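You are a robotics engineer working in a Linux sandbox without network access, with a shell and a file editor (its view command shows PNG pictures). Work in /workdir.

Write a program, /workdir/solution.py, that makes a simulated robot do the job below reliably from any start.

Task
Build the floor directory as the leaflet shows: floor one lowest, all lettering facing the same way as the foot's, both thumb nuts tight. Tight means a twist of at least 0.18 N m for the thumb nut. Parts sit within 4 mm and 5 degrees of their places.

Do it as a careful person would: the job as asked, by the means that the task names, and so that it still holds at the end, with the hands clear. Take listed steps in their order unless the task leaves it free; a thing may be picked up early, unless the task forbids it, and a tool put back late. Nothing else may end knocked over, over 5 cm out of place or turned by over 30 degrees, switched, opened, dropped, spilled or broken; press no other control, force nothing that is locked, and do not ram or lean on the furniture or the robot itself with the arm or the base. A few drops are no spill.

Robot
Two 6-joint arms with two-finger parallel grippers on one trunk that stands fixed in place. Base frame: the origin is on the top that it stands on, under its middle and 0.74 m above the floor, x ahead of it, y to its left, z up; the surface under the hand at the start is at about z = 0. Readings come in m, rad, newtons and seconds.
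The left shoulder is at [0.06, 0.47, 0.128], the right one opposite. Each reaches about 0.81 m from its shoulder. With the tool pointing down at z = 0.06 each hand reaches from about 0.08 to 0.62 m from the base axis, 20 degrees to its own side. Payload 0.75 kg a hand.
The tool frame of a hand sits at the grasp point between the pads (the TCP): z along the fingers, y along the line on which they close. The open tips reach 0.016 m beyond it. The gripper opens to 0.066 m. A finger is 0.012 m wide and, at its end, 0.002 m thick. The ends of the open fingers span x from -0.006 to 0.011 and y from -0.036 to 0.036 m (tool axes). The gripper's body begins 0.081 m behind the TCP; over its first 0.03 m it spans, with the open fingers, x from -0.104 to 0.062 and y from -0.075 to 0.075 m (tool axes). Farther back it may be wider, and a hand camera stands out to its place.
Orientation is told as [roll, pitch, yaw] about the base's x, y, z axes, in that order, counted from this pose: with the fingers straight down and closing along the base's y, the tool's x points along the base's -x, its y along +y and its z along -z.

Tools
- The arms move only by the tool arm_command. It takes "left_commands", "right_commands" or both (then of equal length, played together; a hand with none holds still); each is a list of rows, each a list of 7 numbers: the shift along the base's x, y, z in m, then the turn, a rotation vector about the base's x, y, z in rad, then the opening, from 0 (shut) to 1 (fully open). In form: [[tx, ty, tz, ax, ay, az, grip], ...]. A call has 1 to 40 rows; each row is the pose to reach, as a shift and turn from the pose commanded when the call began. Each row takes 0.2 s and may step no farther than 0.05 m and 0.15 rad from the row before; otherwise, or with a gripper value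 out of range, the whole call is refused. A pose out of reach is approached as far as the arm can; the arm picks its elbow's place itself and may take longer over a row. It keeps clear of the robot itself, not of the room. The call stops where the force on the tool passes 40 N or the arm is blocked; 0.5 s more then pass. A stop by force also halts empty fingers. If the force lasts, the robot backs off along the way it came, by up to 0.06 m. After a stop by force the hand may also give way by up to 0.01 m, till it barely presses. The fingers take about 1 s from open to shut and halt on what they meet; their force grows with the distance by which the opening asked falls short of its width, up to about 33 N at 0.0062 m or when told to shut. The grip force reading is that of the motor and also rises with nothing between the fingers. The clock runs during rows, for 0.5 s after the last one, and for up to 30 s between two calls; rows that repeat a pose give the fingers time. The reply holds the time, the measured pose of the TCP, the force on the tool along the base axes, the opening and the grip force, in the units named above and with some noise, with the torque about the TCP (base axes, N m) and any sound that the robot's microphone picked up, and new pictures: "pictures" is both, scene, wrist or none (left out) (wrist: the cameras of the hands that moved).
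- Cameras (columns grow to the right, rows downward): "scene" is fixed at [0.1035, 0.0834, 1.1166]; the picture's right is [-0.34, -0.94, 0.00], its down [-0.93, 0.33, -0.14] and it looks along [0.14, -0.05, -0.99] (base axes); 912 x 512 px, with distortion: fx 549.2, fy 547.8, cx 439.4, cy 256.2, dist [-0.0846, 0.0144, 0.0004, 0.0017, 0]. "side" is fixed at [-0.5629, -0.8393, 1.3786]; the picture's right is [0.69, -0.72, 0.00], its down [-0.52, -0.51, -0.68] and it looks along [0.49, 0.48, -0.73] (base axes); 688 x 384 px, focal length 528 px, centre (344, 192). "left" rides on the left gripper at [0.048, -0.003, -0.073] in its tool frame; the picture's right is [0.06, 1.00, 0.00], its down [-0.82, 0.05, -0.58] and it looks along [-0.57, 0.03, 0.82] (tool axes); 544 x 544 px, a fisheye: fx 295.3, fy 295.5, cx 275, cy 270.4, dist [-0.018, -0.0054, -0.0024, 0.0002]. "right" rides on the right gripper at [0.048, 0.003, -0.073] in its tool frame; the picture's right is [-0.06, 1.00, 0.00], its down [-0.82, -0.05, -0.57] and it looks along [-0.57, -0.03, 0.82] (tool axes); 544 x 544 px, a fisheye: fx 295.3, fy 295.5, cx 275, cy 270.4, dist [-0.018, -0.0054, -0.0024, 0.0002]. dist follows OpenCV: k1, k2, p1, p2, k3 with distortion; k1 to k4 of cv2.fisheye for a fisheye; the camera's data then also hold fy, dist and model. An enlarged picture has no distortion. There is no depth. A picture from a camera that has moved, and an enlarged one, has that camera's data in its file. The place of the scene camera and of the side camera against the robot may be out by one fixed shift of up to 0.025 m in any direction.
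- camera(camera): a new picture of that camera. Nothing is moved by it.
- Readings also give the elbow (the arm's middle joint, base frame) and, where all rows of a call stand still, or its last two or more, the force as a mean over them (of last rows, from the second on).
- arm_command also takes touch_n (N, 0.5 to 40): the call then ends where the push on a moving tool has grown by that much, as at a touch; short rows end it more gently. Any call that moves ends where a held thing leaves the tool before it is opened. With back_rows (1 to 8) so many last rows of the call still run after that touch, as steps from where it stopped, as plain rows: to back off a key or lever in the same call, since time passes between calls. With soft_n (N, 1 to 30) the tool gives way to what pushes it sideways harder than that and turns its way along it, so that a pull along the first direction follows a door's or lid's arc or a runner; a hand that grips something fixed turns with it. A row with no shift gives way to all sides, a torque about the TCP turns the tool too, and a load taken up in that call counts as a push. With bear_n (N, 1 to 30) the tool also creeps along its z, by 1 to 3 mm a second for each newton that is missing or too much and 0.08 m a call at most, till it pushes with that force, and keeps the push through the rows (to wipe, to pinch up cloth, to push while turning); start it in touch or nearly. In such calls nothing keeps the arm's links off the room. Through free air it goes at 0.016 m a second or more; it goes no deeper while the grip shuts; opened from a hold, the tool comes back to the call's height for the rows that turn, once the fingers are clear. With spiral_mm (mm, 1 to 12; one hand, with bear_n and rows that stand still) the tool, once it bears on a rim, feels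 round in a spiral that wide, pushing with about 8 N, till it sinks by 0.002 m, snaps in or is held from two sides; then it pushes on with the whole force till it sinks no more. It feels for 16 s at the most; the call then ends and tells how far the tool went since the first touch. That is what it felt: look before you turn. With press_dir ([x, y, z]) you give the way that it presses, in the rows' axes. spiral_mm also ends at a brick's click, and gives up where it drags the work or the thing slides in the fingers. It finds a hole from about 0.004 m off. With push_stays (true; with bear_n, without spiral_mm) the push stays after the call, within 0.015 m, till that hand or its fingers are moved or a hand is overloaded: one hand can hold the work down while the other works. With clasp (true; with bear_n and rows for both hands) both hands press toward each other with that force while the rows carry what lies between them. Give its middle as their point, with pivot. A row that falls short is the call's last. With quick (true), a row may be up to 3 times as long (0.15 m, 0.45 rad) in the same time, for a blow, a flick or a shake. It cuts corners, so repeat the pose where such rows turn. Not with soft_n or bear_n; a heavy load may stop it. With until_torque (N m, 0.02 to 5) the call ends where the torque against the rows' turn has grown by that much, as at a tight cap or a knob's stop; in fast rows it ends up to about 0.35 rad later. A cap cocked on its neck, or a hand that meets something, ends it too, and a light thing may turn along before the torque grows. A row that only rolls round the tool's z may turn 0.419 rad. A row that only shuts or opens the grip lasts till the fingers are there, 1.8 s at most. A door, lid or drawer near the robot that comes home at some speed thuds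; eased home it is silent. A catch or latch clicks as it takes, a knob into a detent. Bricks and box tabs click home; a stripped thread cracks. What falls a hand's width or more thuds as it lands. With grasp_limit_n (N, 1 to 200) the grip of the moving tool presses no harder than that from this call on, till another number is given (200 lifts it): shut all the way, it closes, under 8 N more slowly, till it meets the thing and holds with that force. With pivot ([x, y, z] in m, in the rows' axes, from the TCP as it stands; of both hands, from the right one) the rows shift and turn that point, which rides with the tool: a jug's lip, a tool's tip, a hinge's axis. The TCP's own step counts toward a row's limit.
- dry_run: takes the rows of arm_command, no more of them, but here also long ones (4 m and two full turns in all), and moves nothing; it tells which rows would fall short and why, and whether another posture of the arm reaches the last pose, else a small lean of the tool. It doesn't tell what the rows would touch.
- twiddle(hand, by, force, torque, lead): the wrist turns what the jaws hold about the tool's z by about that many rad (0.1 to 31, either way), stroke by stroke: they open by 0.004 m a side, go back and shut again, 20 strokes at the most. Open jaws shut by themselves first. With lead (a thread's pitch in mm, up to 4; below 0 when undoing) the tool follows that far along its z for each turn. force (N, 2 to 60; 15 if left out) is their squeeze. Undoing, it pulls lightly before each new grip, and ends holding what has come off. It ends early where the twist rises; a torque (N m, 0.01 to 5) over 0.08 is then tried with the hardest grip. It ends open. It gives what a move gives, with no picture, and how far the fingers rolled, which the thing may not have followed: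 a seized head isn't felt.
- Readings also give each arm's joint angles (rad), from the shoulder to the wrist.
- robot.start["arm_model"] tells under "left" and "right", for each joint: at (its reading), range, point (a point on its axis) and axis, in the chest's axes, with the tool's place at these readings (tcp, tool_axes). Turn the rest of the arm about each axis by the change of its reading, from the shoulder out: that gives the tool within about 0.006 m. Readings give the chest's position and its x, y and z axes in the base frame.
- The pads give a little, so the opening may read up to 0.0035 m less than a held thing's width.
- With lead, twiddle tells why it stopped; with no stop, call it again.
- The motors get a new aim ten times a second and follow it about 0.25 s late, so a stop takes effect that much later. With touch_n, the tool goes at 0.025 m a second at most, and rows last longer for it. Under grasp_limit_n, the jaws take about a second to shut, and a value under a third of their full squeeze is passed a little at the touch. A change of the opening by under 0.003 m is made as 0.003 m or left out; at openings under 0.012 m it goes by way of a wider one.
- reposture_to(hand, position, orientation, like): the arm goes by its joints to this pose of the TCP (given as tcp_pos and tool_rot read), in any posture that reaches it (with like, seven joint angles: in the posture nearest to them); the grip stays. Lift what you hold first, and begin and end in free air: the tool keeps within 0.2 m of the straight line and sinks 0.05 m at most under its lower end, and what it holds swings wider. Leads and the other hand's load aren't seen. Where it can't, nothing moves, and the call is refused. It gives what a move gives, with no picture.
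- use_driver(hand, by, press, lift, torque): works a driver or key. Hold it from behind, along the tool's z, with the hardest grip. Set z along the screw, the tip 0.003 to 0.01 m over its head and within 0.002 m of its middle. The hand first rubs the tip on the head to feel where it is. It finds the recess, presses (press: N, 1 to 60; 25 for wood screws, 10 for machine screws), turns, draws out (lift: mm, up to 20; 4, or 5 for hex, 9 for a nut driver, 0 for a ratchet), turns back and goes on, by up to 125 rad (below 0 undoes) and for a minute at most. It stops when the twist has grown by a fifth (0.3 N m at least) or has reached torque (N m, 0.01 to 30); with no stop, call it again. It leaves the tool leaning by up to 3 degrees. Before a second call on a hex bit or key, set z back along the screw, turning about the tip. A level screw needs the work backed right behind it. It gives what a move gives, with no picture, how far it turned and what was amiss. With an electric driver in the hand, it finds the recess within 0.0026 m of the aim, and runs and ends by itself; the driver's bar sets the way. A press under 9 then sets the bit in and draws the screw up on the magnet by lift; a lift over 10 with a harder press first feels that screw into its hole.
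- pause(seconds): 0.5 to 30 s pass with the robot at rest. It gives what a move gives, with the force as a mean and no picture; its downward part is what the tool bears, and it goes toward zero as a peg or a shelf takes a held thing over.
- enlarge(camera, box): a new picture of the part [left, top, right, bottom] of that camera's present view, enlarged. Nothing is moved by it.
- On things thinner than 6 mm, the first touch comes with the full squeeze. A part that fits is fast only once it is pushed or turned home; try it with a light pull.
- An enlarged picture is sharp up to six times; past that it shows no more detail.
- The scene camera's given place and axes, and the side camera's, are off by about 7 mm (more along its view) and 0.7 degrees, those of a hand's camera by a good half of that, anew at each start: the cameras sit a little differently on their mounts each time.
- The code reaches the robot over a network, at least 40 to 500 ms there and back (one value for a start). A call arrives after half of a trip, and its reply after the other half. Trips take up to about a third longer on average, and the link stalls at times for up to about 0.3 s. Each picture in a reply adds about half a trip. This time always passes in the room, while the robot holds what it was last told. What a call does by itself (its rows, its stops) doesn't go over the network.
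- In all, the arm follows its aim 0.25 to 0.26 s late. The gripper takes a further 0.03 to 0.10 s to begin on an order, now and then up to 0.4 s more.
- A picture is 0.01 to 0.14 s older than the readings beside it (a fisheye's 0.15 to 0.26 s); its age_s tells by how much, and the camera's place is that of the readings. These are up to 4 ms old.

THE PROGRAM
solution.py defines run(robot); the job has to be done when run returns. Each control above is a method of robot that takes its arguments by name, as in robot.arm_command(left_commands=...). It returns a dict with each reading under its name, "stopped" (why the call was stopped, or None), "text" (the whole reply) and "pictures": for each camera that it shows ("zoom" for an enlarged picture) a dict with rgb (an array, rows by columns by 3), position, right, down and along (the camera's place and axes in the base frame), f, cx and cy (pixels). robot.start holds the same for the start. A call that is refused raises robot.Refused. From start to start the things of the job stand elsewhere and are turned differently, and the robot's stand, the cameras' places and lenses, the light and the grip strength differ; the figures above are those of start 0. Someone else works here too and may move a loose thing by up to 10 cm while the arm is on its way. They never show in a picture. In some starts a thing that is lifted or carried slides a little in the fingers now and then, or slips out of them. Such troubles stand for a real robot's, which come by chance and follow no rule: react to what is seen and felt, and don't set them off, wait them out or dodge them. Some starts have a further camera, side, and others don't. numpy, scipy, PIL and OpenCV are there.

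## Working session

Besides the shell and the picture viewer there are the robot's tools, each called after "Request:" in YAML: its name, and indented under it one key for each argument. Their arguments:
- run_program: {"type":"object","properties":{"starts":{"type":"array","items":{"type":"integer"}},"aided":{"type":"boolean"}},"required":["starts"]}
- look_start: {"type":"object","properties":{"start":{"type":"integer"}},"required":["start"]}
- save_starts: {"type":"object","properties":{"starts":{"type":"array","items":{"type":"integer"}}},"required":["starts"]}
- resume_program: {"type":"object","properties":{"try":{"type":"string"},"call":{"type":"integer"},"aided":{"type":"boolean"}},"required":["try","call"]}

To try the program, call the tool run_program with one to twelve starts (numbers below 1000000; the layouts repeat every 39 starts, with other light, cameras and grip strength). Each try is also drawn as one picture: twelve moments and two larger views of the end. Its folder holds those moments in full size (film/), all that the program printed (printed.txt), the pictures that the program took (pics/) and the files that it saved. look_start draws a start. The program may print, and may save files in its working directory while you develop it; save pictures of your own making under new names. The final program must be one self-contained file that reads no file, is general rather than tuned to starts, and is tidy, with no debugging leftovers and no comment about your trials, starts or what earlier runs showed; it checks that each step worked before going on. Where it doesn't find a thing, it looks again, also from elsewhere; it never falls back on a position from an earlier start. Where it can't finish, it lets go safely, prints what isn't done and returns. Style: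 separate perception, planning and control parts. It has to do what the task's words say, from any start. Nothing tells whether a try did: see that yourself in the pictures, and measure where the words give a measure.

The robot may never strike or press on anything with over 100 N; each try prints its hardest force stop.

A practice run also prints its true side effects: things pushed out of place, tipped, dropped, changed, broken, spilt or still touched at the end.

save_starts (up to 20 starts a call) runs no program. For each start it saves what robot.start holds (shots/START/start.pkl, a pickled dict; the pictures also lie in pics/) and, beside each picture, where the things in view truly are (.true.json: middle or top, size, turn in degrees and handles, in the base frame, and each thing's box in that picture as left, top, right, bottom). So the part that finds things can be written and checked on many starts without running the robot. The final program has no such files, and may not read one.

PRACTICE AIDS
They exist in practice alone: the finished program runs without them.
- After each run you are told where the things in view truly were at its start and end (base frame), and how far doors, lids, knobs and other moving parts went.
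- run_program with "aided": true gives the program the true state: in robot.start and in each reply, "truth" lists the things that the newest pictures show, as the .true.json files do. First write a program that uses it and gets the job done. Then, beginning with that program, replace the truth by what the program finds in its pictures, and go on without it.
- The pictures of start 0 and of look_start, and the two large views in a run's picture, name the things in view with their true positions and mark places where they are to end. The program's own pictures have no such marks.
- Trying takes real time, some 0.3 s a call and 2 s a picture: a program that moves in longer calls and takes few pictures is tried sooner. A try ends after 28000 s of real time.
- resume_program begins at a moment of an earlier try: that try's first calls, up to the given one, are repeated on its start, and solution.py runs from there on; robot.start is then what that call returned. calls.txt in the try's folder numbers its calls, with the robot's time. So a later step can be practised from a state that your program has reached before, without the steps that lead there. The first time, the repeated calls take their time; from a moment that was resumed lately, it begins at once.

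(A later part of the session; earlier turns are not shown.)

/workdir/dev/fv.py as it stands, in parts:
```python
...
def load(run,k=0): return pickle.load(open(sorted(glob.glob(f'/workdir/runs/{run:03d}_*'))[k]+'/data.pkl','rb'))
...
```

```bash
cd /workdir && ls && cat src/a_head.py src/b_arm.py
```

```text
dev
err.pkl
exp
layouts.pkl
mk.sh
mont.py
pics
runs
shots
solution.py
src
start0
v
"""Builds the floor directory: two posts, seven slats, the top rail, two thumb nuts, the welcome plate.

The arms' readings are off by millimetres and degrees, so every grasp and every mating is aimed by
fitting the parts' edges in the pictures, relative to the fingers that the same pictures show.

Parts of this file: geometry, perception, planning, control, and the job itself.
"""
import itertools

import cv2
import numpy as np
from scipy.spatial import ConvexHull
from scipy.spatial.transform import Rotation

# ======================================================================================================
# Geometry
# ======================================================================================================

DEG = np.pi / 180
MM = 0.001
HANDS = ("left", "right")
EX, EY, EZ = np.eye(3)
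DOWN = np.diag([-1.0, 1.0, -1.0])


def turn(vector):
    """Rotation matrix of a rotation vector."""
    x, y, z = vector
    angle = (x * x + y * y + z * z) ** 0.5
    if angle < 1e-12:
        return np.eye(3)
    k = np.array([[0, -z, y], [z, 0, -x], [-y, x, 0]]) / angle
    return np.eye(3) + np.sin(angle) * k + (1 - np.cos(angle)) * (k @ k)


def turn_vector(matrix):
    return Rotation.from_matrix(matrix[:3, :3]).as_rotvec()


def rot_x(angle):
    return turn((angle, 0, 0))


def rot_y(angle):
    return turn((0, angle, 0))


def rot_z(angle):
    return turn((0, 0, angle))


def frame(rotation=None, origin=(0, 0, 0)):
    pose = np.eye(4)
    if rotation is not None:
        pose[:3, :3] = rotation
    pose[:3, 3] = origin
    return pose


def shift(x=0.0, y=0.0, z=0.0):
    return frame(None, (x, y, z))


def flat_pose(x, y, yaw, z=0.0):
    return frame(rot_z(yaw), (x, y, z))


def inverse(pose):
    back = pose[:3, :3].T
    return frame(back, -back @ pose[:3, 3])


def apply(pose, points):
    return np.asarray(points, float) @ pose[:3, :3].T + pose[:3, 3]


def small_move(six, about=(0, 0, 0)):
    """A shift (first three numbers) and a turn (last three) about a point."""
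    rotation = turn(six[3:])
    return frame(rotation, six[:3] + np.asarray(about) - rotation @ about)


def difference(goal, pose):
    """Shift and turn, in base axes, that take pose to goal."""
    return np.r_[goal[:3, 3] - pose[:3, 3], turn_vector(goal[:3, :3] @ pose[:3, :3].T)]


def displaced(pose, six):
    return frame(turn(six[3:]) @ pose[:3, :3], pose[:3, 3] + six[:3])


def norm(vector):
    return float(np.linalg.norm(vector))


def unit(vector):
    return np.asarray(vector, float) / norm(vector)


def wrap(angle):
    return (angle + np.pi) % (2 * np.pi) - np.pi


def yaw_of(pose):
    return float(np.arctan2(pose[1, 0], pose[0, 0]))


def lean_of(pose):
    return float(np.arccos(np.clip(pose[2, 2], -1, 1)))


SHOULDER = {"left": np.array([0.06, 0.47, 0.1279]), "right": np.array([0.06, -0.47, 0.1279])}
JOINT_SIGN = {"left": np.array([-1, 1, 1, -1, 1, -1]), "right": np.ones(6)}
JOINT_LOW = np.array([-3.054, -1.815, 0.035, -3.054, -1.832, -3.054])
JOINT_HIGH = np.array([3.054, 1.221, 3.106, 3.054, 2.199, 3.054])
UPPER_ARM, FOREARM, HAND_LENGTH = np.array([0.06, 0.0, 0.3]), 0.3, 0.1997


def arm_chain(hand, q):
    """The tool's pose at these six joint angles, a point on each joint's axis, and the axes."""
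    swing = rot_z(q[0])
    elbow = SHOULDER[hand] + swing @ rot_y(q[1]) @ UPPER_ARM
    forearm = swing @ rot_y(q[1] + q[2]) @ rot_z(q[3])
    wrist = elbow + FOREARM * forearm[:, 2]
    tool = forearm @ rot_y(q[4]) @ rot_z(q[5])
    points = np.array([SHOULDER[hand], SHOULDER[hand], elbow, wrist, wrist, wrist])
    axes = np.array([EZ, swing[:, 1], swing[:, 1], forearm[:, 2], forearm[:, 1], tool[:, 2]])
    return frame(tool, wrist + HAND_LENGTH * tool[:, 2]), points, axes


def tool_at(hand, q):
    return arm_chain(hand, q)[0]


def jacobian(hand, q):
    tool, points, axes = arm_chain(hand, q)
    return np.hstack([np.cross(axes, tool[:3, 3] - points), axes]).T


def joints_for(hand, tool, near=None):
    """Joint angles, elbow up, for a pose of the tool; None beyond the arm's length."""
    wrist = tool[:3, 3] - HAND_LENGTH * tool[:3, 2] - SHOULDER[hand]
    span, upper, bend = norm(wrist), norm(UPPER_ARM), np.arctan2(UPPER_ARM[0], UPPER_ARM[2])
    if not 0.05 < span < upper + FOREARM:
        return None
    swing = np.arctan2(wrist[1], wrist[0])
    lift = np.arctan2(norm(wrist[:2]), wrist[2]) - bend
    lift -= np.arccos((upper ** 2 + span ** 2 - FOREARM ** 2) / (2 * upper * span))
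    elbow = np.pi + bend - np.arccos((upper ** 2 + FOREARM ** 2 - span ** 2) / (2 * upper * FOREARM))
    rest = (rot_z(swing) @ rot_y(lift + elbow)).T @ tool[:3, :3]
    twist, pitch = np.arctan2(rest[1, 2], rest[0, 2]), np.arccos(np.clip(rest[2, 2], -1, 1))
    roll = np.arctan2(rest[2, 1], -rest[2, 0])
    plain = np.array([swing, lift, elbow, twist, pitch, roll])
    flipped = np.array([swing, lift, elbow, wrap(twist + np.pi), -pitch, wrap(roll + np.pi)])
    if near is None or np.abs(plain - near).sum() <= np.abs(flipped - near).sum():
        return plain
    return flipped


def camera_mount(hand):
    """The hand camera's pose in the tool's frame, as built."""
    side = 1 if hand == "left" else -1
    axes = np.array([[0.0597 * side, 0.9982, 0], [-0.8165, 0.0488 * side, -0.5753], [-0.5743, 0.0343 * side, 0.8179]])
    u, _, v = np.linalg.svd(axes.T)
    return frame(u @ v, (0.0478, -0.0029 * side, -0.0729))
```

```bash
cd /workdir && cat src/c_fit.py src/d_parts.py
```

```text
# ======================================================================================================
# Perception: pictures and the fitting of edges
# ======================================================================================================

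class View:
    """One picture with its lens. Points are given in the camera's frame: right, down, along."""

    def __init__(self, picture):
        self.rgb = np.asarray(picture["rgb"])
        self.size = np.array(self.rgb.shape[1::-1])
        self.focal = np.array([picture["f"], picture.get("fy", picture["f"])])
        self.centre = np.array([picture["cx"], picture["cy"]])
        self.dist = picture.get("dist")
        self.fisheye = picture.get("model") == "fisheye"
        u, _, v = np.linalg.svd(np.array([picture[k] for k in ("right", "down", "along")]).T)
        self.given = frame(u @ v, picture["position"])
        self.tone = cv2.GaussianBlur(np.sqrt(self.rgb.astype(np.float32) / 255 + 0.01), (0, 0), 0.7)

    def project(self, points):
        x, y, z = points[..., 0], points[..., 1], points[..., 2]
        if self.fisheye:
            radius = np.hypot(x, y) + 1e-12
            angle = np.arctan2(radius, z)
            a2, k = angle * angle, self.dist
            scale = angle * (1 + a2 * (k[0] + a2 * (k[1] + a2 * (k[2] + a2 * k[3])))) / radius
            x, y = x * scale, y * scale
        else:
            z = np.maximum(z, 1e-4)
            x, y = x / z, y / z
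            if self.dist is not None:
                k1, k2, p1, p2, k3 = self.dist
                r2 = np.minimum(x * x + y * y, 2.0)
                scale = 1 + r2 * (k1 + r2 * (k2 + r2 * k3))
                x, y = (x * scale + 2 * p1 * x * y + p2 * (r2 + 2 * x * x),
                        y * scale + p1 * (r2 + 2 * y * y) + 2 * p2 * x * y)
        return np.stack([x, y], -1) * self.focal + self.centre - 0.5

    def shows(self, points, margin=3):
        pixels = self.project(points)
        inside = ((pixels > margin) & (pixels < self.size - 1 - margin)).all(-1) & (points[..., 2] > 0.005)
        if self.fisheye:
            inside &= np.linalg.norm(pixels - self.centre, axis=-1) < 1.01 * self.focal[0]
        return inside

    def sample(self, image, pixels):
        pixels = pixels.astype(np.float32)
        grid = pixels.reshape(len(pixels), -1, 2)
        values = cv2.remap(image, grid[..., 0], grid[..., 1], cv2.INTER_LINEAR, borderMode=cv2.BORDER_REPLICATE)
        return values.reshape(pixels.shape[:-1] + image.shape[2:])

    def edges_across(self, pixels, normals, reach, count=6):
        """The clearest edges on a search line through each pixel: their offsets and strengths (0 to 1)."""
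        steps = np.arange(-reach - 2, reach + 3)
        tangents = normals[:, ::-1] * (1, -1)
        line = pixels[:, None] + steps[None, :, None] * normals[:, None]
        strips = np.array([self.sample(self.tone, line + t * tangents[:, None]) for t in (-3, -1.5, 0, 1.5, 3)])
        profile = strips.mean(0)
        slope = np.linalg.norm(profile[:, 2:] - profile[:, :-2], axis=-1)
        skew = np.linalg.norm(strips[-1] - strips[0], axis=-1)[:, 2:-2] / 3
        before, here, after = slope[:, :-2], slope[:, 1:-1], slope[:, 2:]
        clear = np.maximum(here - 1.5 * skew - 0.006, 0) * ((here > before) & (here >= after))
        fine = 0.5 * (before - after) / np.minimum(before - 2 * here + after, -1e-9)
        best = np.argsort(-clear, axis=1)[:, :count]
        offsets = np.take_along_axis(steps[2:-2] + np.clip(fine, -0.5, 0.5), best, 1)
        strength = np.take_along_axis(clear, best, 1)
        top = strength[:, :1] + 1e-9
        return offsets, strength / (strength + 0.012) * (0.6 + 0.4 * strength / top)


class Shape:
    """A rigid thing in its own frame: edges to look for, and convex solids that hide what is behind."""

    def __init__(self):
        self.lines, self.rods, self.solids = [], [], []

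    def line(self, *corners, step=0.000499):
        for a, b in zip(corners, corners[1:]):
            a, b = np.array(a, float), np.array(b, float)
            count = max(2, int(norm(b - a) / step))
            along = (np.arange(count)[:, None] + 0.5) / count
            self.lines.append((a + along * (b - a), np.tile(unit(b - a), (count, 1))))
        return self

    def outline(self, corners, z):
        return self.line(*[(x, y, z) for x, y in list(corners) + [corners[0]]])

    def rectangle(self, x0, x1, y0, y1, z):
        return self.outline([(x0, y0), (x1, y0), (x1, y1), (x0, y1)], z)

    def ring(self, x, y, z, radius):
        angle = np.linspace(0, 2 * np.pi, 120, endpoint=False)
        cos, sin = np.cos(angle), np.sin(angle)
        self.lines.append((np.c_[x + radius * cos, y + radius * sin, z + 0 * cos], np.c_[-sin, cos, 0 * cos]))
        return self

    def solid(self, x0, x1, y0, y1, z0, z1):
        self.solids.append((np.vstack([np.eye(3), -np.eye(3)]), np.array([x1, y1, z1, -x0, -y0, -z0])))
        return self

    def box(self, x0, x1, y0, y1, z0, z1, bottom=True):
        self.rectangle(x0, x1, y0, y1, z1)
        if bottom:
            self.rectangle(x0, x1, y0, y1, z0)
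        for x, y in itertools.product((x0, x1), (y0, y1)):
            self.line((x, y, z0), (x, y, z1))
        return self.solid(x0, x1, y0, y1, z0, z1)

    def rod(self, radius, z0, z1):
        """An upright cylinder round the z axis; the lines of its outline depend on the viewpoint."""
        self.rods.append((radius, z0, z1))
        angle = np.arange(16) * np.pi / 8
        sides = np.vstack([np.c_[np.cos(angle), np.sin(angle), 0 * angle], EZ, -EZ])
        self.solids.append((sides, np.r_[np.full(16, 0.98 * radius), z1, -z0]))
        return self

    def edges_from(self, eye):
        """Points on the edges, their directions and the number of their line, for an eye in this frame."""
        lines = list(self.lines)
        for radius, z0, z1 in self.rods:
            distance, towards = norm(eye[:2]), np.arctan2(eye[1], eye[0])
            if distance > 1.2 * radius:
                for angle in towards + np.array([-1, 1]) * np.arccos(radius / distance):
                    x, y = radius * np.cos(angle), radius * np.sin(angle)
                    lines += Shape().line((x, y, z0), (x, y, z1)).lines
        numbers = np.concatenate([np.full(len(points), k) for k, (points, _) in enumerate(lines)])
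        return np.vstack([p for p, _ in lines]), np.vstack([d for _, d in lines]), numbers

    def hides(self, eye, points, grow=-0.00005):
        """Which of the points lie behind or inside this shape, seen from the eye (all in this frame)."""
        hidden = np.zeros(len(points), bool)
        rays = points - eye
        for normals, limits in self.solids:
            room = limits + grow - normals @ eye
            rate = rays @ normals.T
            at = room / np.where(np.abs(rate) < 1e-12, 1e-12, rate)
            enter = np.where(rate < -1e-12, at, 0).max(1)
            leave = np.where(rate >= -1e-12, at, 1).min(1)
            hidden |= np.maximum(enter, 0) < np.minimum(leave, 1)
        return hidden


class Track:
    """A shape in a view. place(x) gives its pose in the camera's frame for the unknowns x;
    screens(x) lists (shape, pose in the camera's frame, margin) for what may stand in front of it."""

    def __init__(self, view, shape, place, screens=None, spacing=6, weight=1.0):
        self.view, self.shape, self.place = view, shape, place
        self.screens, self.spacing, self.weight = screens, spacing, weight

    def visible(self, x):
        """Evenly spaced points on the edges that should be seen, with their pixels and normals."""
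        pose = self.place(x)
        eye = inverse(pose)[:3, 3]
        points, directions, numbers = self.shape.edges_from(eye)
        seen = apply(pose, points)
        keep = self.view.shows(seen)
        points, directions, numbers, seen = points[keep], directions[keep], numbers[keep], seen[keep]
        pixels = self.view.project(seen)
        if len(points):
            step = np.r_[0, np.linalg.norm(np.diff(pixels, axis=0), axis=1) * (np.diff(numbers) == 0)]
            keep = np.diff(np.floor(np.cumsum(step) / self.spacing), prepend=0) > 0
            keep[keep] = ~self.shape.hides(eye, points[keep])
            for shape, where, margin in self.screens(x) if self.screens else ():
                if shape is not self.shape or not np.allclose(where, pose):
                    back = inverse(where)
                    keep[keep] = ~shape.hides(back[:3, 3], apply(back, seen[keep]), margin)
            points, directions, numbers, pixels = points[keep], directions[keep], numbers[keep], pixels[keep]
        along = self.view.project(apply(pose, points + 1e-4 * directions)) - pixels
        along /= np.linalg.norm(along, axis=1, keepdims=True) + 1e-12
        return points, pixels, along[:, ::-1] * (1, -1), numbers


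class Fit:
    """Finds the unknowns x (each of mean 0 and spread 1 beforehand) that lay the tracks' edges on the
    pictures' edges. Results: x, cov, and for each track count (points in view) and match (share found)."""

    NOISE = 2.0

    def __init__(self, tracks, unknowns, starts=40, x=None):
        self.tracks, self.unknowns = tracks, unknowns
        self.x = np.zeros(unknowns) if x is None else np.array(x, float)
        self.cov = np.eye(unknowns)
        self.count, self.match = np.zeros(len(tracks), int), np.zeros(len(tracks))
        self.score = 0.0
        for reach, tries in ((None, starts), (9, min(starts, 8)), (4, 1)):
            if not self._measure(reach):
                break
            self._settle(tries)

    def _measure(self, reach):
        """Linearise the edges' motion about x and collect the picture's edges near them."""
        slopes, offsets, strengths, owners, weights, widest = [], [], [], [], [], 4
        for number, track in enumerate(self.tracks):
            points, pixels, normals, _ = track.visible(self.x)
            self.count[number] = len(points)
            if len(points) == 0:
                continue
            poses = np.array([track.place(self.x + 0.01 * e) for e in np.eye(self.unknowns)])
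            moved = track.view.project(points @ poses[:, :3, :3].transpose(0, 2, 1) + poses[:, None, :3, 3])
            slope = ((moved - pixels) * normals).sum(-1).T / 0.01
            span = reach or int(np.clip(2.5 * np.percentile(np.linalg.norm(slope, axis=1), 80), 6, 70))
            found, strength = track.view.edges_across(pixels, normals, span)
            widest = max(widest, span)
            slopes.append(slope)
            offsets.append(found)
            strengths.append(strength)
            owners.append(np.full(len(points), number))
            weights.append(np.full(len(points), track.weight))
        if not slopes:
            return False
        self.slope, self.offset, self.strength = np.vstack(slopes), np.vstack(offsets), np.vstack(strengths)
        self.owner, self.weight, self.reach = np.concatenate(owners), np.concatenate(weights), widest
        return True

    def _support(self, moves, blur):
        """For trial moves of x: each point's best edge, as its support (0 to 1) and its offset."""
        gap = self.offset[None] - (moves @ self.slope.T)[..., None]
        support = self.strength[None] * np.exp(-0.5 * np.minimum((gap / blur) ** 2, 60))
        best = support.argmax(-1)
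        return support.max(-1), self.offset[np.arange(len(self.offset))[None], best]

    def _settle(self, tries):
        """Climb from several starts, with ever less blur, and keep the best summit."""
        random = np.random.default_rng(0)
        moves = np.zeros((1, self.unknowns))
        if tries > 1:
            typical = np.sqrt((self.slope ** 2).sum(1).mean())
            pool = random.normal(size=(12 * tries, self.unknowns)) * min(1.0, self.reach / (2.5 * typical))
            every = slice(None, None, 1 + len(self.slope) // 200)
            gap = self.offset[None, every] - (pool @ self.slope[every].T)[..., None]
            rough = (self.strength[None, every] / (1 + (gap / (self.reach / 8)) ** 2)).max(-1).sum(1)
            moves = np.vstack([moves, pool[np.argsort(-rough)[:tries]]])
        blurs = np.geomspace(max(self.reach / 5, 1.5), 1.0, 12 if tries > 1 else 6)
        for stage, blur in enumerate(blurs):
            support, target = self._support(moves, blur)
            if stage in (4, 8) and len(moves) > 4:
                keep = np.argsort(-(support @ self.weight))[:max(4, len(moves) // 3)]
                moves, support, target = moves[keep], support[keep], target[keep]
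            trust = support * self.weight / max(self.NOISE, blur) ** 2
            normal = (self.slope.T[None] * trust[:, None]) @ self.slope + np.eye(self.unknowns)
            moves = np.linalg.solve(normal, ((trust * target) @ self.slope - self.x)[..., None])[..., 0]
        support, _ = self._support(moves, 1.2)
        scores = support @ self.weight - 1.0 * ((self.x + moves) ** 2).sum(1)
        best = int(scores.argmax())
        self.x, self.cov, self.score = self.x + moves[best], np.linalg.inv(normal[best]), float(scores[best])
        for number in range(len(self.tracks)):
            mine = self.owner == number
            self.match[number] = (support[best, mine] > 0.2).mean() if mine.any() else 0.0


# ======================================================================================================
# Perception: the shapes of the parts and of the hand
# ======================================================================================================
# Each part's frame lies under its middle, x along its length, z up; lettering faces its -y.
# A post's x points out of its groove.

SOCKET_X, SOCKET_FLOOR, FOOT_TOP = 0.108, 0.008, 0.036
POST_LENGTH, STUD_TIP, POST_HALF = 0.211, 0.2334, 0.010
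HOLDER_X, HOLDER_FLOOR, HOLDER_TOP = 0.035, 0.006, 0.030
SLAT_HALF, SLAT_HEIGHT, THICKNESS = 0.104, 0.026, 0.006
PLATE_HALF, PLATE_HEIGHT = 0.075, 0.045
RAIL_THICKNESS, RAIL_HEIGHT = 0.010, 0.020
NUT_RADIUS, NUT_HEIGHT, THREAD_PITCH = 0.0133, 0.018, 0.001
RACK_FLOOR, RACK_SLOTS = 0.006, np.arange(8) * 0.03 - 0.105
POST_TOP = SOCKET_FLOOR + POST_LENGTH
FLOOR_COLOURS = ("red", "orange", "yellow", "green", "blue", "purple", "grey")


def foot_shape():
    shape = Shape().box(-0.14, 0.14, -0.0547, 0.0547, 0, SOCKET_FLOOR)
    shape.box(-0.13, 0.13, -0.02, 0.02, SOCKET_FLOOR, FOOT_TOP)
    for x in (-SOCKET_X, SOCKET_X):
        shape.rectangle(x - 0.0104, x + 0.0104, -0.0104, 0.0104, FOOT_TOP)
    return shape


def post_shape(lowest=0.0):
    """A post, with its edges from the given height up."""
    h, groove, back = POST_HALF, 0.0037, POST_HALF - 0.007
    corners = [(-h, -h), (h, -h), (h, -groove), (back, -groove), (back, groove), (h, groove), (h, h), (-h, h)]
    shape = Shape().outline(corners, POST_LENGTH)
    if lowest == 0:
        shape.outline(corners, 0)
    for x, y in corners:
        shape.line((x, y, lowest), (x, y, POST_LENGTH))
    shape.solid(-h, back, -h, h, 0, POST_LENGTH)
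    shape.solid(-h, h, groove, h, 0, POST_LENGTH).solid(-h, h, -h, -groove, 0, POST_LENGTH)
    return shape.rod(0.003, POST_LENGTH, STUD_TIP - 0.001).ring(0, 0, STUD_TIP, 0.002)


def board_shape(half, height):
    return Shape().box(-half + 0.0002, half - 0.0002, -0.00285, 0.00285, 0.0001, height - 0.0001)


def rail_shape():
    shape = Shape().box(-0.126, 0.126, -0.0129, 0.0129, 0, RAIL_THICKNESS)
    shape.box(-0.0798, 0.0798, -0.0076, 0.0076, RAIL_THICKNESS, RAIL_HEIGHT)
    shape.rectangle(-0.0762, 0.0762, -0.004, 0.004, RAIL_HEIGHT)
    return shape.ring(-SOCKET_X, 0, RAIL_THICKNESS, 0.004).ring(SOCKET_X, 0, RAIL_THICKNESS, 0.004)


def nut_shape():
    shape = Shape().rod(NUT_RADIUS, 0.006, NUT_HEIGHT).rod(0.0073, 0, 0.006)
    shape.ring(0, 0, NUT_HEIGHT, NUT_RADIUS).ring(0, 0, 0.006, NUT_RADIUS)
    return shape.ring(0, 0, 0, 0.0073).ring(0, 0, NUT_HEIGHT, 0.0031)


def rack_shape():
    shape = Shape().box(-0.085, 0.085, -0.125, 0.125, 0, RACK_FLOOR)
    walls = np.r_[-0.125, np.c_[RACK_SLOTS - 0.004, RACK_SLOTS + 0.004].ravel(), 0.125].reshape(-1, 2)
    for x, (y0, y1) in itertools.product((-0.062, 0.062), walls):
        shape.box(x - 0.007, x + 0.007, y0, y1, RACK_FLOOR, 0.014, bottom=False)
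    return shape


FOOT, POST, STANDING_POST = foot_shape(), post_shape(), post_shape(0.028)
SLAT, PLATE = board_shape(SLAT_HALF, SLAT_HEIGHT), board_shape(PLATE_HALF, PLATE_HEIGHT)
RAIL, NUT, RACK = rail_shape(), nut_shape(), rack_shape()
HOLDER = Shape().box(-0.07, 0.07, -0.035, 0.035, 0, HOLDER_TOP)

OPENING = 0.066
TIP = np.array([0.0038, 0.0, 0.0158])


def hull(points):
    planes = np.unique(ConvexHull(points).equations.round(7), axis=0)
    return planes[:, :3], -planes[:, 3]


def finger_shape(gap):
    """Both fingers in the tool's frame, at this opening."""
    shape = Shape()
    for side in (-1, 1):
        def at(x, z, out=0.0):
            return x * MM, side * (gap / 2 + (out - 0.44 + 0.1015 * (16.65 - z)) * MM), z * MM

        shape.line(at(18.4, -34.4), at(8.8, 15.8), at(-1.1, 15.8), at(-23.7, -46.4))
        shape.line(at(10.0, -39.4), at(2.5, -1.7), at(-15.9, -52.4))
        shape.line(at(8.8, 15.8, 1.2), at(17.2, -27.4, 16.7))
        shape.solids.append(hull([at(8.8, 15.8), at(-1.1, 15.8), at(8.8, 15.8, 1.4), at(-1.1, 15.8, 1.4),
                                  at(19, -37), at(-26, -52), at(19, -37, 20), at(-26, -52, 20)]))
        shape.solids.append(hull([at(x, z, out) for out in (0, 21) for x, z in
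                                  ((19, -37), (25, -45), (26, -55), (18, -60), (18, -80), (-18, -80), (-26, -54))]))
    return shape.solid(-0.02, 0.02, -0.075, 0.075, -0.11, -0.0765)
```

```bash
cd /workdir && cat dev/base.py mk.sh dev/fv.py mont.py; cat exp/e2.py
```

```text
import numpy as np, cv2, time, pickle
from scipy.spatial.transform import Rotation
D=np.pi/180
def rv(v): return Rotation.from_rotvec(np.asarray(v,float)).as_matrix()
def lg(R): return Rotation.from_matrix(R).as_rotvec()
def Rx(a): return rv([a,0,0])
def Ry(a): return rv([0,a,0])
def Rz(a): return rv([0,0,a])
def pose(R=None,p=(0,0,0)):
    T=np.eye(4)
    if R is not None: T[:3,:3]=R
    T[:3,3]=p; return T
inv=np.linalg.inv
R0=np.diag([-1.,1,-1])
def unit(v): v=np.asarray(v,float); return v/np.linalg.norm(v)
def from_rpy(r): return Rz(r[2])@Ry(r[1])@Rx(r[0])@R0
def to_rpy(R): return Rotation.from_matrix(R@R0.T).as_euler('xyz')
SH={'left':np.array([0.06,0.47,0.1279]),'right':np.array([0.06,-0.47,0.1279])}
SG={'left':np.array([-1,1,1,-1,1,-1.]),'right':np.ones(6)}
LO=np.array([-3.054,-1.815,0.035,-3.054,-1.832,-3.054]);HI=np.array([3.054,1.2217,3.106,3.054,2.199,3.054])
LT=0.1997
def fk(h,q):
    R1=Rz(q[0]); e=SH[h]+R1@Ry(q[1])@[0.06,0,0.3]; R3=R1@Ry(q[1]+q[2]); w=e+0.3*R3[:,2]
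    R=R3@Rz(q[3])@Ry(q[4])@Rz(q[5]); return pose(R,w+LT*R[:,2])
def ik(h,T,near=None):
    w=T[:3,3]-LT*T[:3,2]-SH[h]; r=np.hypot(w[0],w[1]); d=np.linalg.norm(w); a=np.hypot(.06,.3); b=.3
    if d>a+b: return None
    q1=np.arctan2(w[1],w[0]); up=np.arctan2(r,w[2])-np.arccos((a*a+d*d-b*b)/(2*a*d)); off=np.arctan2(.06,.3)
    q2=up-off; q3=np.pi-np.arccos((a*a+b*b-d*d)/(2*a*b))+off
    M=(Rz(q1)@Ry(q2+q3)).T@T[:3,:3]
    q5=np.arccos(np.clip(M[2,2],-1,1)); q4=np.arctan2(M[1,2],M[0,2]); q6=np.arctan2(M[2,1],-M[2,0])
    wr=lambda x:(x+np.pi)%(2*np.pi)-np.pi
    c=[np.array([q1,q2,q3,q4,q5,q6]),np.array([q1,q2,q3,wr(q4+np.pi),-q5,wr(q6+np.pi)])]
    if near is None: return c[0]
    return min(c,key=lambda q:np.abs(q-near).sum())
def ok(q): return q is not None and (q>LO+.03).all() and (q<HI-.03).all()
class Rob:
    def __init__(s,robot):
        s.r=robot; s.log=[]; s.pics=[]; s.upd(robot.start); s.cmd={h:s.T[h].copy() for h in SH}; s.grip={h:1.0 for h in SH}
    def upd(s,r):
        if not hasattr(s,'T'): s.T={};s.q={};s.F={};s.gap={};s.tq={}
        s.last=r
        for h in SH:
            if h+'_tcp_pos' in r:
                s.T[h]=pose(from_rpy(r[h+'_tool_rot']),r[h+'_tcp_pos']); s.q[h]=np.delete(r[h+'_joint angles'],2)*SG[h]
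                s.F[h]=np.array(r[h+'_ft_force']); s.gap[h]=r[h+'_finger_gap']; s.tq[h]=np.array(r[h+'_wrist_torque'])
        if r.get('stopped'): print('STOP',r['stopped'])
        if hasattr(s,'cmd'): s.log.append(dict(t=r.get('time_s'),cmd={h:s.cmd[h].copy() for h in SH},T=dict(s.T),q=dict(s.q),F=dict(s.F),tq=dict(s.tq),gap=dict(s.gap)))
        return r
    def rows(s,h,Ts,grip=None,**kw):
        if grip is not None: s.grip[h]=grip
        C=s.cmd[h]
        rows=[[*map(float,T[:3,3]-C[:3,3]),*map(float,lg(T[:3,:3]@C[:3,:3].T)),float(s.grip[h])] for T in Ts]
        s.cmd[h]=Ts[-1].copy()
        return s.upd(s.r.arm_command(**{h+'_commands':rows},**kw))
    def line(s,h,T,step=0.03,astep=0.1,grip=None,hold=0,**kw):
        C=s.cmd[h]; d=T[:3,3]-C[:3,3]; a=lg(T[:3,:3]@C[:3,:3].T)
        n=int(max(1,np.ceil(np.linalg.norm(d)/step),np.ceil(np.linalg.norm(a)/astep)))
        Ts=[pose(rv(a*k/n)@C[:3,:3],C[:3,3]+d*k/n) for k in range(1,n+1)]+[T]*hold
        for k in range(0,len(Ts),40): r=s.rows(h,Ts[k:k+40],grip,**kw)
        return r
    def joint(s,h,T,grip=None):
        q0=ik(h,s.cmd[h],s.q[h]); q1=ik(h,T,q0)
        assert ok(q1),(q1,T)
        n=1
        while True:
            Ts=[fk(h,q0+(q1-q0)*k/n) for k in range(n+1)]
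            if all(np.linalg.norm(a[:3,3]-b[:3,3])<.04 and np.linalg.norm(lg(a[:3,:3].T@b[:3,:3]))<.14 for a,b in zip(Ts,Ts[1:])): break
            n+=1
        Ts=Ts[1:]
        for k in range(0,len(Ts),20): r=s.rows(h,Ts[k:k+20],grip)
        return r
    def setgrip(s,h,g,**kw): return s.rows(h,[s.cmd[h]],g,**kw)
    def keep(s,tag,cam,p):
        p=dict(p); p.update(tag=tag,cam=cam,T=dict(s.T),q=dict(s.q),gap=dict(s.gap),cmd=dict(s.cmd)); s.pics.append(p); return p
    def pic(s,cam,tag=''):
        p=s.keep(tag,cam,s.r.camera(camera=cam)['pictures'][cam]); return p
    def zoom(s,cam,box,tag=''):
        return s.keep(tag,cam,s.r.enlarge(camera=cam,box=[int(b) for b in box])['pictures']['zoom'])
    def campose(s,cam):
        p=s.r.start['pictures'][cam]; C=cpose(p)
        if cam in SH:
            st=s.r.start; return s.T[cam]@inv(pose(from_rpy(st[cam+'_tool_rot']),st[cam+'_tcp_pos']))@C
        return C
    def zoomat(s,cam,P,half,tag=''):
        p=s.r.start['pictures'][cam]; u=project(p,np.array([P],float),s.campose(cam))[0]; H,W=p['rgb'].shape[:2]; hw=half*W/H
        u=np.clip(u,[hw,half],[W-hw,H-half])
        return s.zoom(cam,[u[0]-hw,u[1]-half,u[0]+hw,u[1]+half],tag)
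    def save(s): pickle.dump(dict(log=s.log,pics=s.pics,start=s.r.start),open('data.pkl','wb'))
def cpose(p):
    R=np.array([p['right'],p['down'],p['along']]).T; U,_,V=np.linalg.svd(R); return pose(U@V,p['position'])
def project(p,P,C=None):
    C=cpose(p) if C is None else C
    X=(P-C[:3,3])@C[:3,:3]; f=np.array([p['f'],p.get('fy',p['f'])]); c=np.array([p['cx'],p['cy']])
    if p.get('model')=='fisheye':
        r=np.hypot(X[:,0],X[:,1])+1e-12; t=np.arctan2(r,X[:,2]); k=p['dist']; t2=t*t
        return X[:,:2]*(t*(1+t2*(k[0]+t2*(k[1]+t2*(k[2]+t2*k[3]))))/r)[:,None]*f+c
    x=X[:,:2]/X[:,2:]
    if 'dist' in p:
        k1,k2,p1,p2,k3=p['dist']; r2=(x*x).sum(1); a,b=x.T
        x=x*(1+r2*(k1+r2*(k2+r2*k3)))[:,None]+np.c_[2*p1*a*b+p2*(r2+2*a*a),p1*(r2+2*b*b)+2*p2*a*b]
    return x*f+c
def down(p,yaw=0,tilt=0):
    "tool at p; yaw about z; tilt>0 leans the fingers toward the side away from the camera"
    return pose(Rz(yaw)@Ry(-tilt)@R0,p)
#!/bin/bash
cat dev/base.py "$@" > solution.py
import sys,glob,pickle,os
sys.path[:0]=['/workdir','/workdir/dev']
from mont import mont
def load(run,k=0): return pickle.load(open(sorted(glob.glob(f'/workdir/runs/{run:03d}_*'))[k]+'/data.pkl','rb'))
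for f in sorted(glob.glob('/workdir/src/*.py')): exec(compile(open(f).read(),f,'exec'))
np.set_printoptions(precision=4,suppress=True,linewidth=170)
def draw(view,tracks,x,scale=1,gamma=0.8,color=(0,255,0),im=None):
    if im is None:
        im=(255*(view.rgb[...,::-1]/255)**gamma).astype(np.uint8); im=cv2.resize(im,None,fx=scale,fy=scale,interpolation=cv2.INTER_CUBIC)
    for t in tracks:
        if t.view is view:
            _,px,n,_=t.visible(x)
            for u in (px+.5)*scale-.5: cv2.circle(im,(int(u[0]*16),int(u[1]*16)),12,color,-1,cv2.LINE_AA,4)
    return im
def edge_report(t,x,minn=5):
    pts,px,n,num=t.visible(x); off,st=t.view.edges_across(px,n,5); k=(st*np.exp(-.5*(off/3)**2)).argmax(1); o=off[np.arange(len(k)),k]; s=st[np.arange(len(k)),k]
    T=t.place(x); out=[]
    for j in np.unique(num):
        m=(num==j)&(s>.2)
        if m.sum()>=minn:
            g=np.array([((t.view.project(apply(T,pts[m]+1e-3*e))-px[m])*n[m]).sum(1) for e in np.eye(3)])
            gm=g.mean(1); out.append((j,pts[m].mean(0),np.median(o[m]),gm,m.sum()))
    return out
import sys, numpy as np, cv2
def mont(files, cols, scale=1.0, labels=None, out='v/m.png', crop=None):
    ims=[]
    for i,f in enumerate(files):
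        im=cv2.imread(f) if isinstance(f,str) else f
        if crop: im=im[crop[1]:crop[3],crop[0]:crop[2]]
        im=cv2.resize(im,None,fx=scale,fy=scale,interpolation=cv2.INTER_AREA if scale<1 else cv2.INTER_CUBIC)
        cv2.putText(im,str(labels[i]) if labels else (f.split('/')[-1] if isinstance(f,str) else str(i)),(4,16),0,0.5,(0,255,255),1)
        ims.append(im)
    H=max(i.shape[0] for i in ims);W=max(i.shape[1] for i in ims)
    rows=(len(ims)+cols-1)//cols
    M=np.zeros((rows*H,cols*W,3),np.uint8)
    for k,im in enumerate(ims):
        r,c=divmod(k,cols); M[r*H:r*H+im.shape[0],c*W:c*W+im.shape[1]]=im
    cv2.imwrite(out,M)
def run(robot):
    t0=time.time(); print('begin',time.strftime('%X'))
    b=Rob(robot); rng=np.random.default_rng(1)
    tr=robot.start['truth']; foot=np.array([x for x in tr if x['name']=='sign foot'][0]['centre'])
    for h in ('left','right'):
        s=1 if h=='left' else -1
        p=b.cmd[h][:3,3].copy(); p[2]=0.31; b.line(h,down(p))
        b.joint(h,down([0.33,0.52*s,0.30],0,0.0))
    for h in ('left','right'):
        s=1 if h=='left' else -1
        b.line(h,down([0.38,0.55*s,0.12],1.57*-s,0.0) if h=='left' else down([0.40,-0.52,0.2],0,-0.3))
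        for g in (1,0.7,0.4,0.15,0):
            b.setgrip(h,g); b.pic(h,f'gap{g}'); b.zoom(h,[122,150,422,450],f'gapz{g}')
        b.setgrip(h,1)
        b.joint(h,down([0.33,0.52*s,0.30],0,0.0))
        n=0; poses=[]
        while n<12:
            z=rng.uniform(0.1,0.3) if h=='left' else rng.uniform(0.28,0.32)
            T=down(foot*[1,1,0]+[rng.uniform(-.06,.04),s*rng.uniform(-.02,.18),z],rng.choice([0,-s*1.57,-s*1.57,-s*0.8])+rng.uniform(-.3,.3),rng.uniform(-0.1,0.7))
            q=ik(h,T)
            if not ok(q) or q[2]<0.5 or abs(q[3])>1.5: continue
            b.joint(h,T); b.pic(h,f'pose{n}'); n+=1; poses.append(T)
        T=down(foot*[1,1,0]+[0,s*0.14,0.12 if h=='left' else 0.27],-s*1.57,0.15)
        b.joint(h,T)
        for k,(dp,dr) in enumerate([([.02,0,0],[0,0,0]),([-.02,0,0],[0,0,0]),([0,0,0.02],[0,0,0.15]),([0,0,-0.02],[0,0,-0.15]),([0,0,0],[0.1,0.1,0]),([0,0,0],[-0.1,-0.1,0])]):
            b.line(h,pose(rv(dr)@T[:3,:3],T[:3,3]+dp)); b.line(h,T); b.pic(h,f'hyst{k}')
        b.joint(h,down([0.33,0.52*s,0.30],0,0.0))
    b.save(); print('end',time.strftime('%X'),time.time()-t0)
```

View /workdir/start0/pics/000_scene.png

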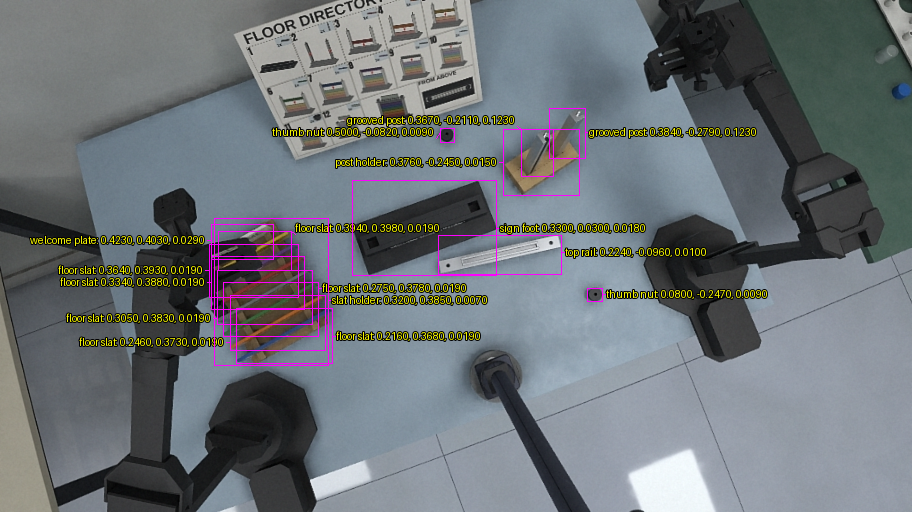

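View /workdir/start0/pics/000_side.png

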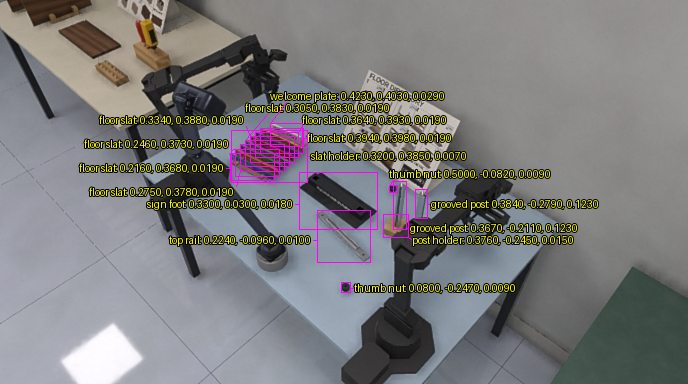

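```bash
cd /workdir && ls runs v dev; cat dev/m8.py; python3 -c "
import pickle
L=pickle.load(open('layouts.pkl','rb'))
for t in L[0]: print(t)
"; ls shots/0 shots/0/pics
```

```text
dev:
base.py
dims.py
fv.py
m1.py
m2.py
m3.py
m4.py
m5.py
m6.py
m7.py
m8.py
view.py

runs:
003_start7
004_start0
005_start0
006_start0
006_start12
006_start14
006_start23

v:
a.png
b.png
sc0.png
sc12.png
sc24.png
sc36.png
from fv import *
L=pickle.load(open('layouts.pkl','rb'))
def bodies(start):
    out=[]
    for x in L[start%39]:
        S={'sign foot':FOOT,'grooved post':STANDING_POST,'floor slat':SLAT,'welcome plate':PLATE,'top rail':RAIL,'thumb nut':NUT,'slat holder':RACK,'post holder':HOLDER}.get(x['name'])
        if S: out.append([S,flat_pose(*x['centre'][:2],x['yaw']*DEG,x['foot_top_z'][0])])
    return out
if __name__=='__main__':
  res=[]
  for r,start in enumerate((0,12,14,23)):
    d=load(6,r); B=bodies(start)
    # rack yaw from the slats' places
    sl=np.array([T[:2,3] for S,T in B if S in(SLAT,PLATE)]); c=sl.mean(0); ax=np.linalg.svd(sl-c)[2][0]; ax*=np.sign(ax[0]); yaw=np.arctan2(ax[1],ax[0])-np.pi/2; TR=flat_pose(*c,yaw)
    B=[b for b in B if b[0] not in(SLAT,PLATE,RACK,RAIL,STANDING_POST)]+[[RACK,TR]]+[[SLAT if k<7 else PLATE,TR@shift(0,y,.006)] for k,y in enumerate(RACK_SLOTS)]
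    for h in HANDS:
        sg=np.r_[.0025,.0025,.005,[.005]*3]; pl=lambda x:inverse(camera_mount(h)@small_move(x*sg))
        ts=[Track(View(p),finger_shape(.066*float(p['tag'].strip('gapz'))),pl,spacing=4) for p in d['pics'] if p['cam']==h and p['tag'] in('gap1','gap0.4','gapz1')]
        f=Fit(ts,6); M=inverse(pl(f.x)); print(start,h,'mount',(f.x*sg*1000).round(1),f.match.round(2)); FS=finger_shape(.066)
        for p in d['pics']:
            if p['cam']!=h or 'gap' in p['tag']: continue
            v=View(p); T=p['T'][h]; s2=np.r_[[.005]*3,[.035]*3]
            cam=lambda x:inverse(displaced(T,x*s2)@M)
            scr=lambda x:[(FS,inverse(M),.001)]+[(S,cam(x)@W,0) for S,W in B if S in (SLAT,PLATE,FOOT)]
            ts=[Track(v,S,lambda x,W=W:cam(x)@W,scr) for S,W in B]
            f=Fit(ts,6,60); Tt=displaced(T,f.x*s2); Tg=v.given@inverse(camera_mount(h))
            q=joints_for(h,T,p['q'][h]); dq=np.linalg.solve(jacobian(h,q),f.x*s2)
            m=(f.match*f.count).sum()/f.count.sum()
            res.append(dict(start=start,h=h,tag=p['tag'],T=T,Tt=Tt,Tg=Tg,q=p['q'][h],cov=f.cov*np.outer(s2,s2),m=m,cmd=p['cmd'][h]))
            if start in(0,12): print(p['tag'].ljust(6),f.count.sum(),round(m,2),(f.x*s2*1000)[:3].round(1),((f.x*s2)[3:]/DEG).round(2),'dq',(dq/DEG).round(2),'sd',(np.sqrt(np.diag(f.cov))*s2*1000)[:3].max().round(1))
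  pickle.dump(res,open('err.pkl','wb'))
{'name': 'grooved post', 'centre': [0.367, -0.211, 0.123], 'size': [0.02, 0.02, 0.233], 'yaw': -166.0, 'tilt': 0, 'foot_top_z': [0.006, 0.24], 'box': [-45, 183, -6, 222]}
{'name': 'grooved post', 'centre': [0.384, -0.279, 0.123], 'size': [0.02, 0.02, 0.233], 'yaw': -76.0, 'tilt': 0, 'foot_top_z': [0.006, 0.24]}
{'name': 'top rail', 'centre': [0.224, -0.096, 0.01], 'size': [0.252, 0.026, 0.02], 'yaw': -97.0, 'tilt': 0, 'foot_top_z': [0.0, 0.02], 'box': [-33, 48, 92, 155]}
{'name': 'floor slat', 'centre': [0.334, 0.388, 0.019], 'size': [0.208, 0.006, 0.026], 'yaw': -80.0, 'tilt': 0, 'foot_top_z': [0.006, 0.032], 'box': [231, 151, 396, 177]}
{'name': 'floor slat', 'centre': [0.246, 0.373, 0.019], 'size': [0.208, 0.006, 0.026], 'yaw': -80.0, 'tilt': 0, 'foot_top_z': [0.006, 0.032], 'box': [221, 83, 401, 110]}
{'name': 'floor slat', 'centre': [0.394, 0.398, 0.019], 'size': [0.208, 0.006, 0.026], 'yaw': -80.0, 'tilt': 0, 'foot_top_z': [0.006, 0.032], 'box': [237, 194, 393, 218]}
{'name': 'floor slat', 'centre': [0.275, 0.378, 0.019], 'size': [0.208, 0.006, 0.026], 'yaw': -80.0, 'tilt': 0, 'foot_top_z': [0.006, 0.032], 'box': [223, 107, 400, 133]}
{'name': 'floor slat', 'centre': [0.216, 0.368, 0.019], 'size': [0.208, 0.006, 0.026], 'yaw': -80.0, 'tilt': 0, 'foot_top_z': [0.006, 0.032], 'box': [218, 60, 401, 88]}
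{'name': 'floor slat', 'centre': [0.364, 0.393, 0.019], 'size': [0.208, 0.006, 0.026], 'yaw': -80.0, 'tilt': 0, 'foot_top_z': [0.006, 0.032], 'box': [234, 173, 395, 198]}
{'name': 'floor slat', 'centre': [0.305, 0.383, 0.019], 'size': [0.208, 0.006, 0.026], 'yaw': -80.0, 'tilt': 0, 'foot_top_z': [0.006, 0.032], 'box': [227, 129, 398, 155]}
{'name': 'welcome plate', 'centre': [0.423, 0.403, 0.029], 'size': [0.15, 0.006, 0.045], 'yaw': -80.0, 'tilt': 0, 'foot_top_z': [0.006, 0.051], 'box': [260, 215, 374, 241]}
{'name': 'thumb nut', 'centre': [0.5, -0.082, 0.009], 'size': [0.027, 0.027, 0.018], 'yaw': -103.0, 'tilt': 0, 'foot_top_z': [0.0, 0.018], 'box': [40, 238, 54, 253]}
{'name': 'thumb nut', 'centre': [0.08, -0.247, 0.009], 'size': [0.027, 0.027, 0.018], 'yaw': 61.0, 'tilt': 0, 'foot_top_z': [0.0, 0.018]}
{'name': 'post holder', 'centre': [0.376, -0.245, 0.015], 'size': [0.14, 0.07, 0.03], 'yaw': -76.0, 'tilt': 0, 'foot_top_z': [0.0, 0.03], 'box': [-39, 156, 18, 222]}
{'name': 'slat holder', 'centre': [0.32, 0.385, 0.007], 'size': [0.17, 0.25, 0.014], 'yaw': -80.0, 'tilt': 0, 'foot_top_z': [0.0, 0.014], 'box': [228, 49, 398, 237]}
{'name': 'sign foot', 'centre': [0.33, 0.03, 0.018], 'size': [0.28, 0.11, 0.036], 'yaw': -90.0, 'tilt': 0, 'foot_top_z': [0.0, 0.036], 'box': [1, 88, 168, 209]}
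shots/0:
pics
start.pkl

shots/0/pics:
000_left.json
000_left.png
000_left.true.json
000_right.json
000_right.png
000_right.true.json
000_scene.json
000_scene.png
000_scene.true.json
000_side.json
000_side.png
000_side.true.json
```

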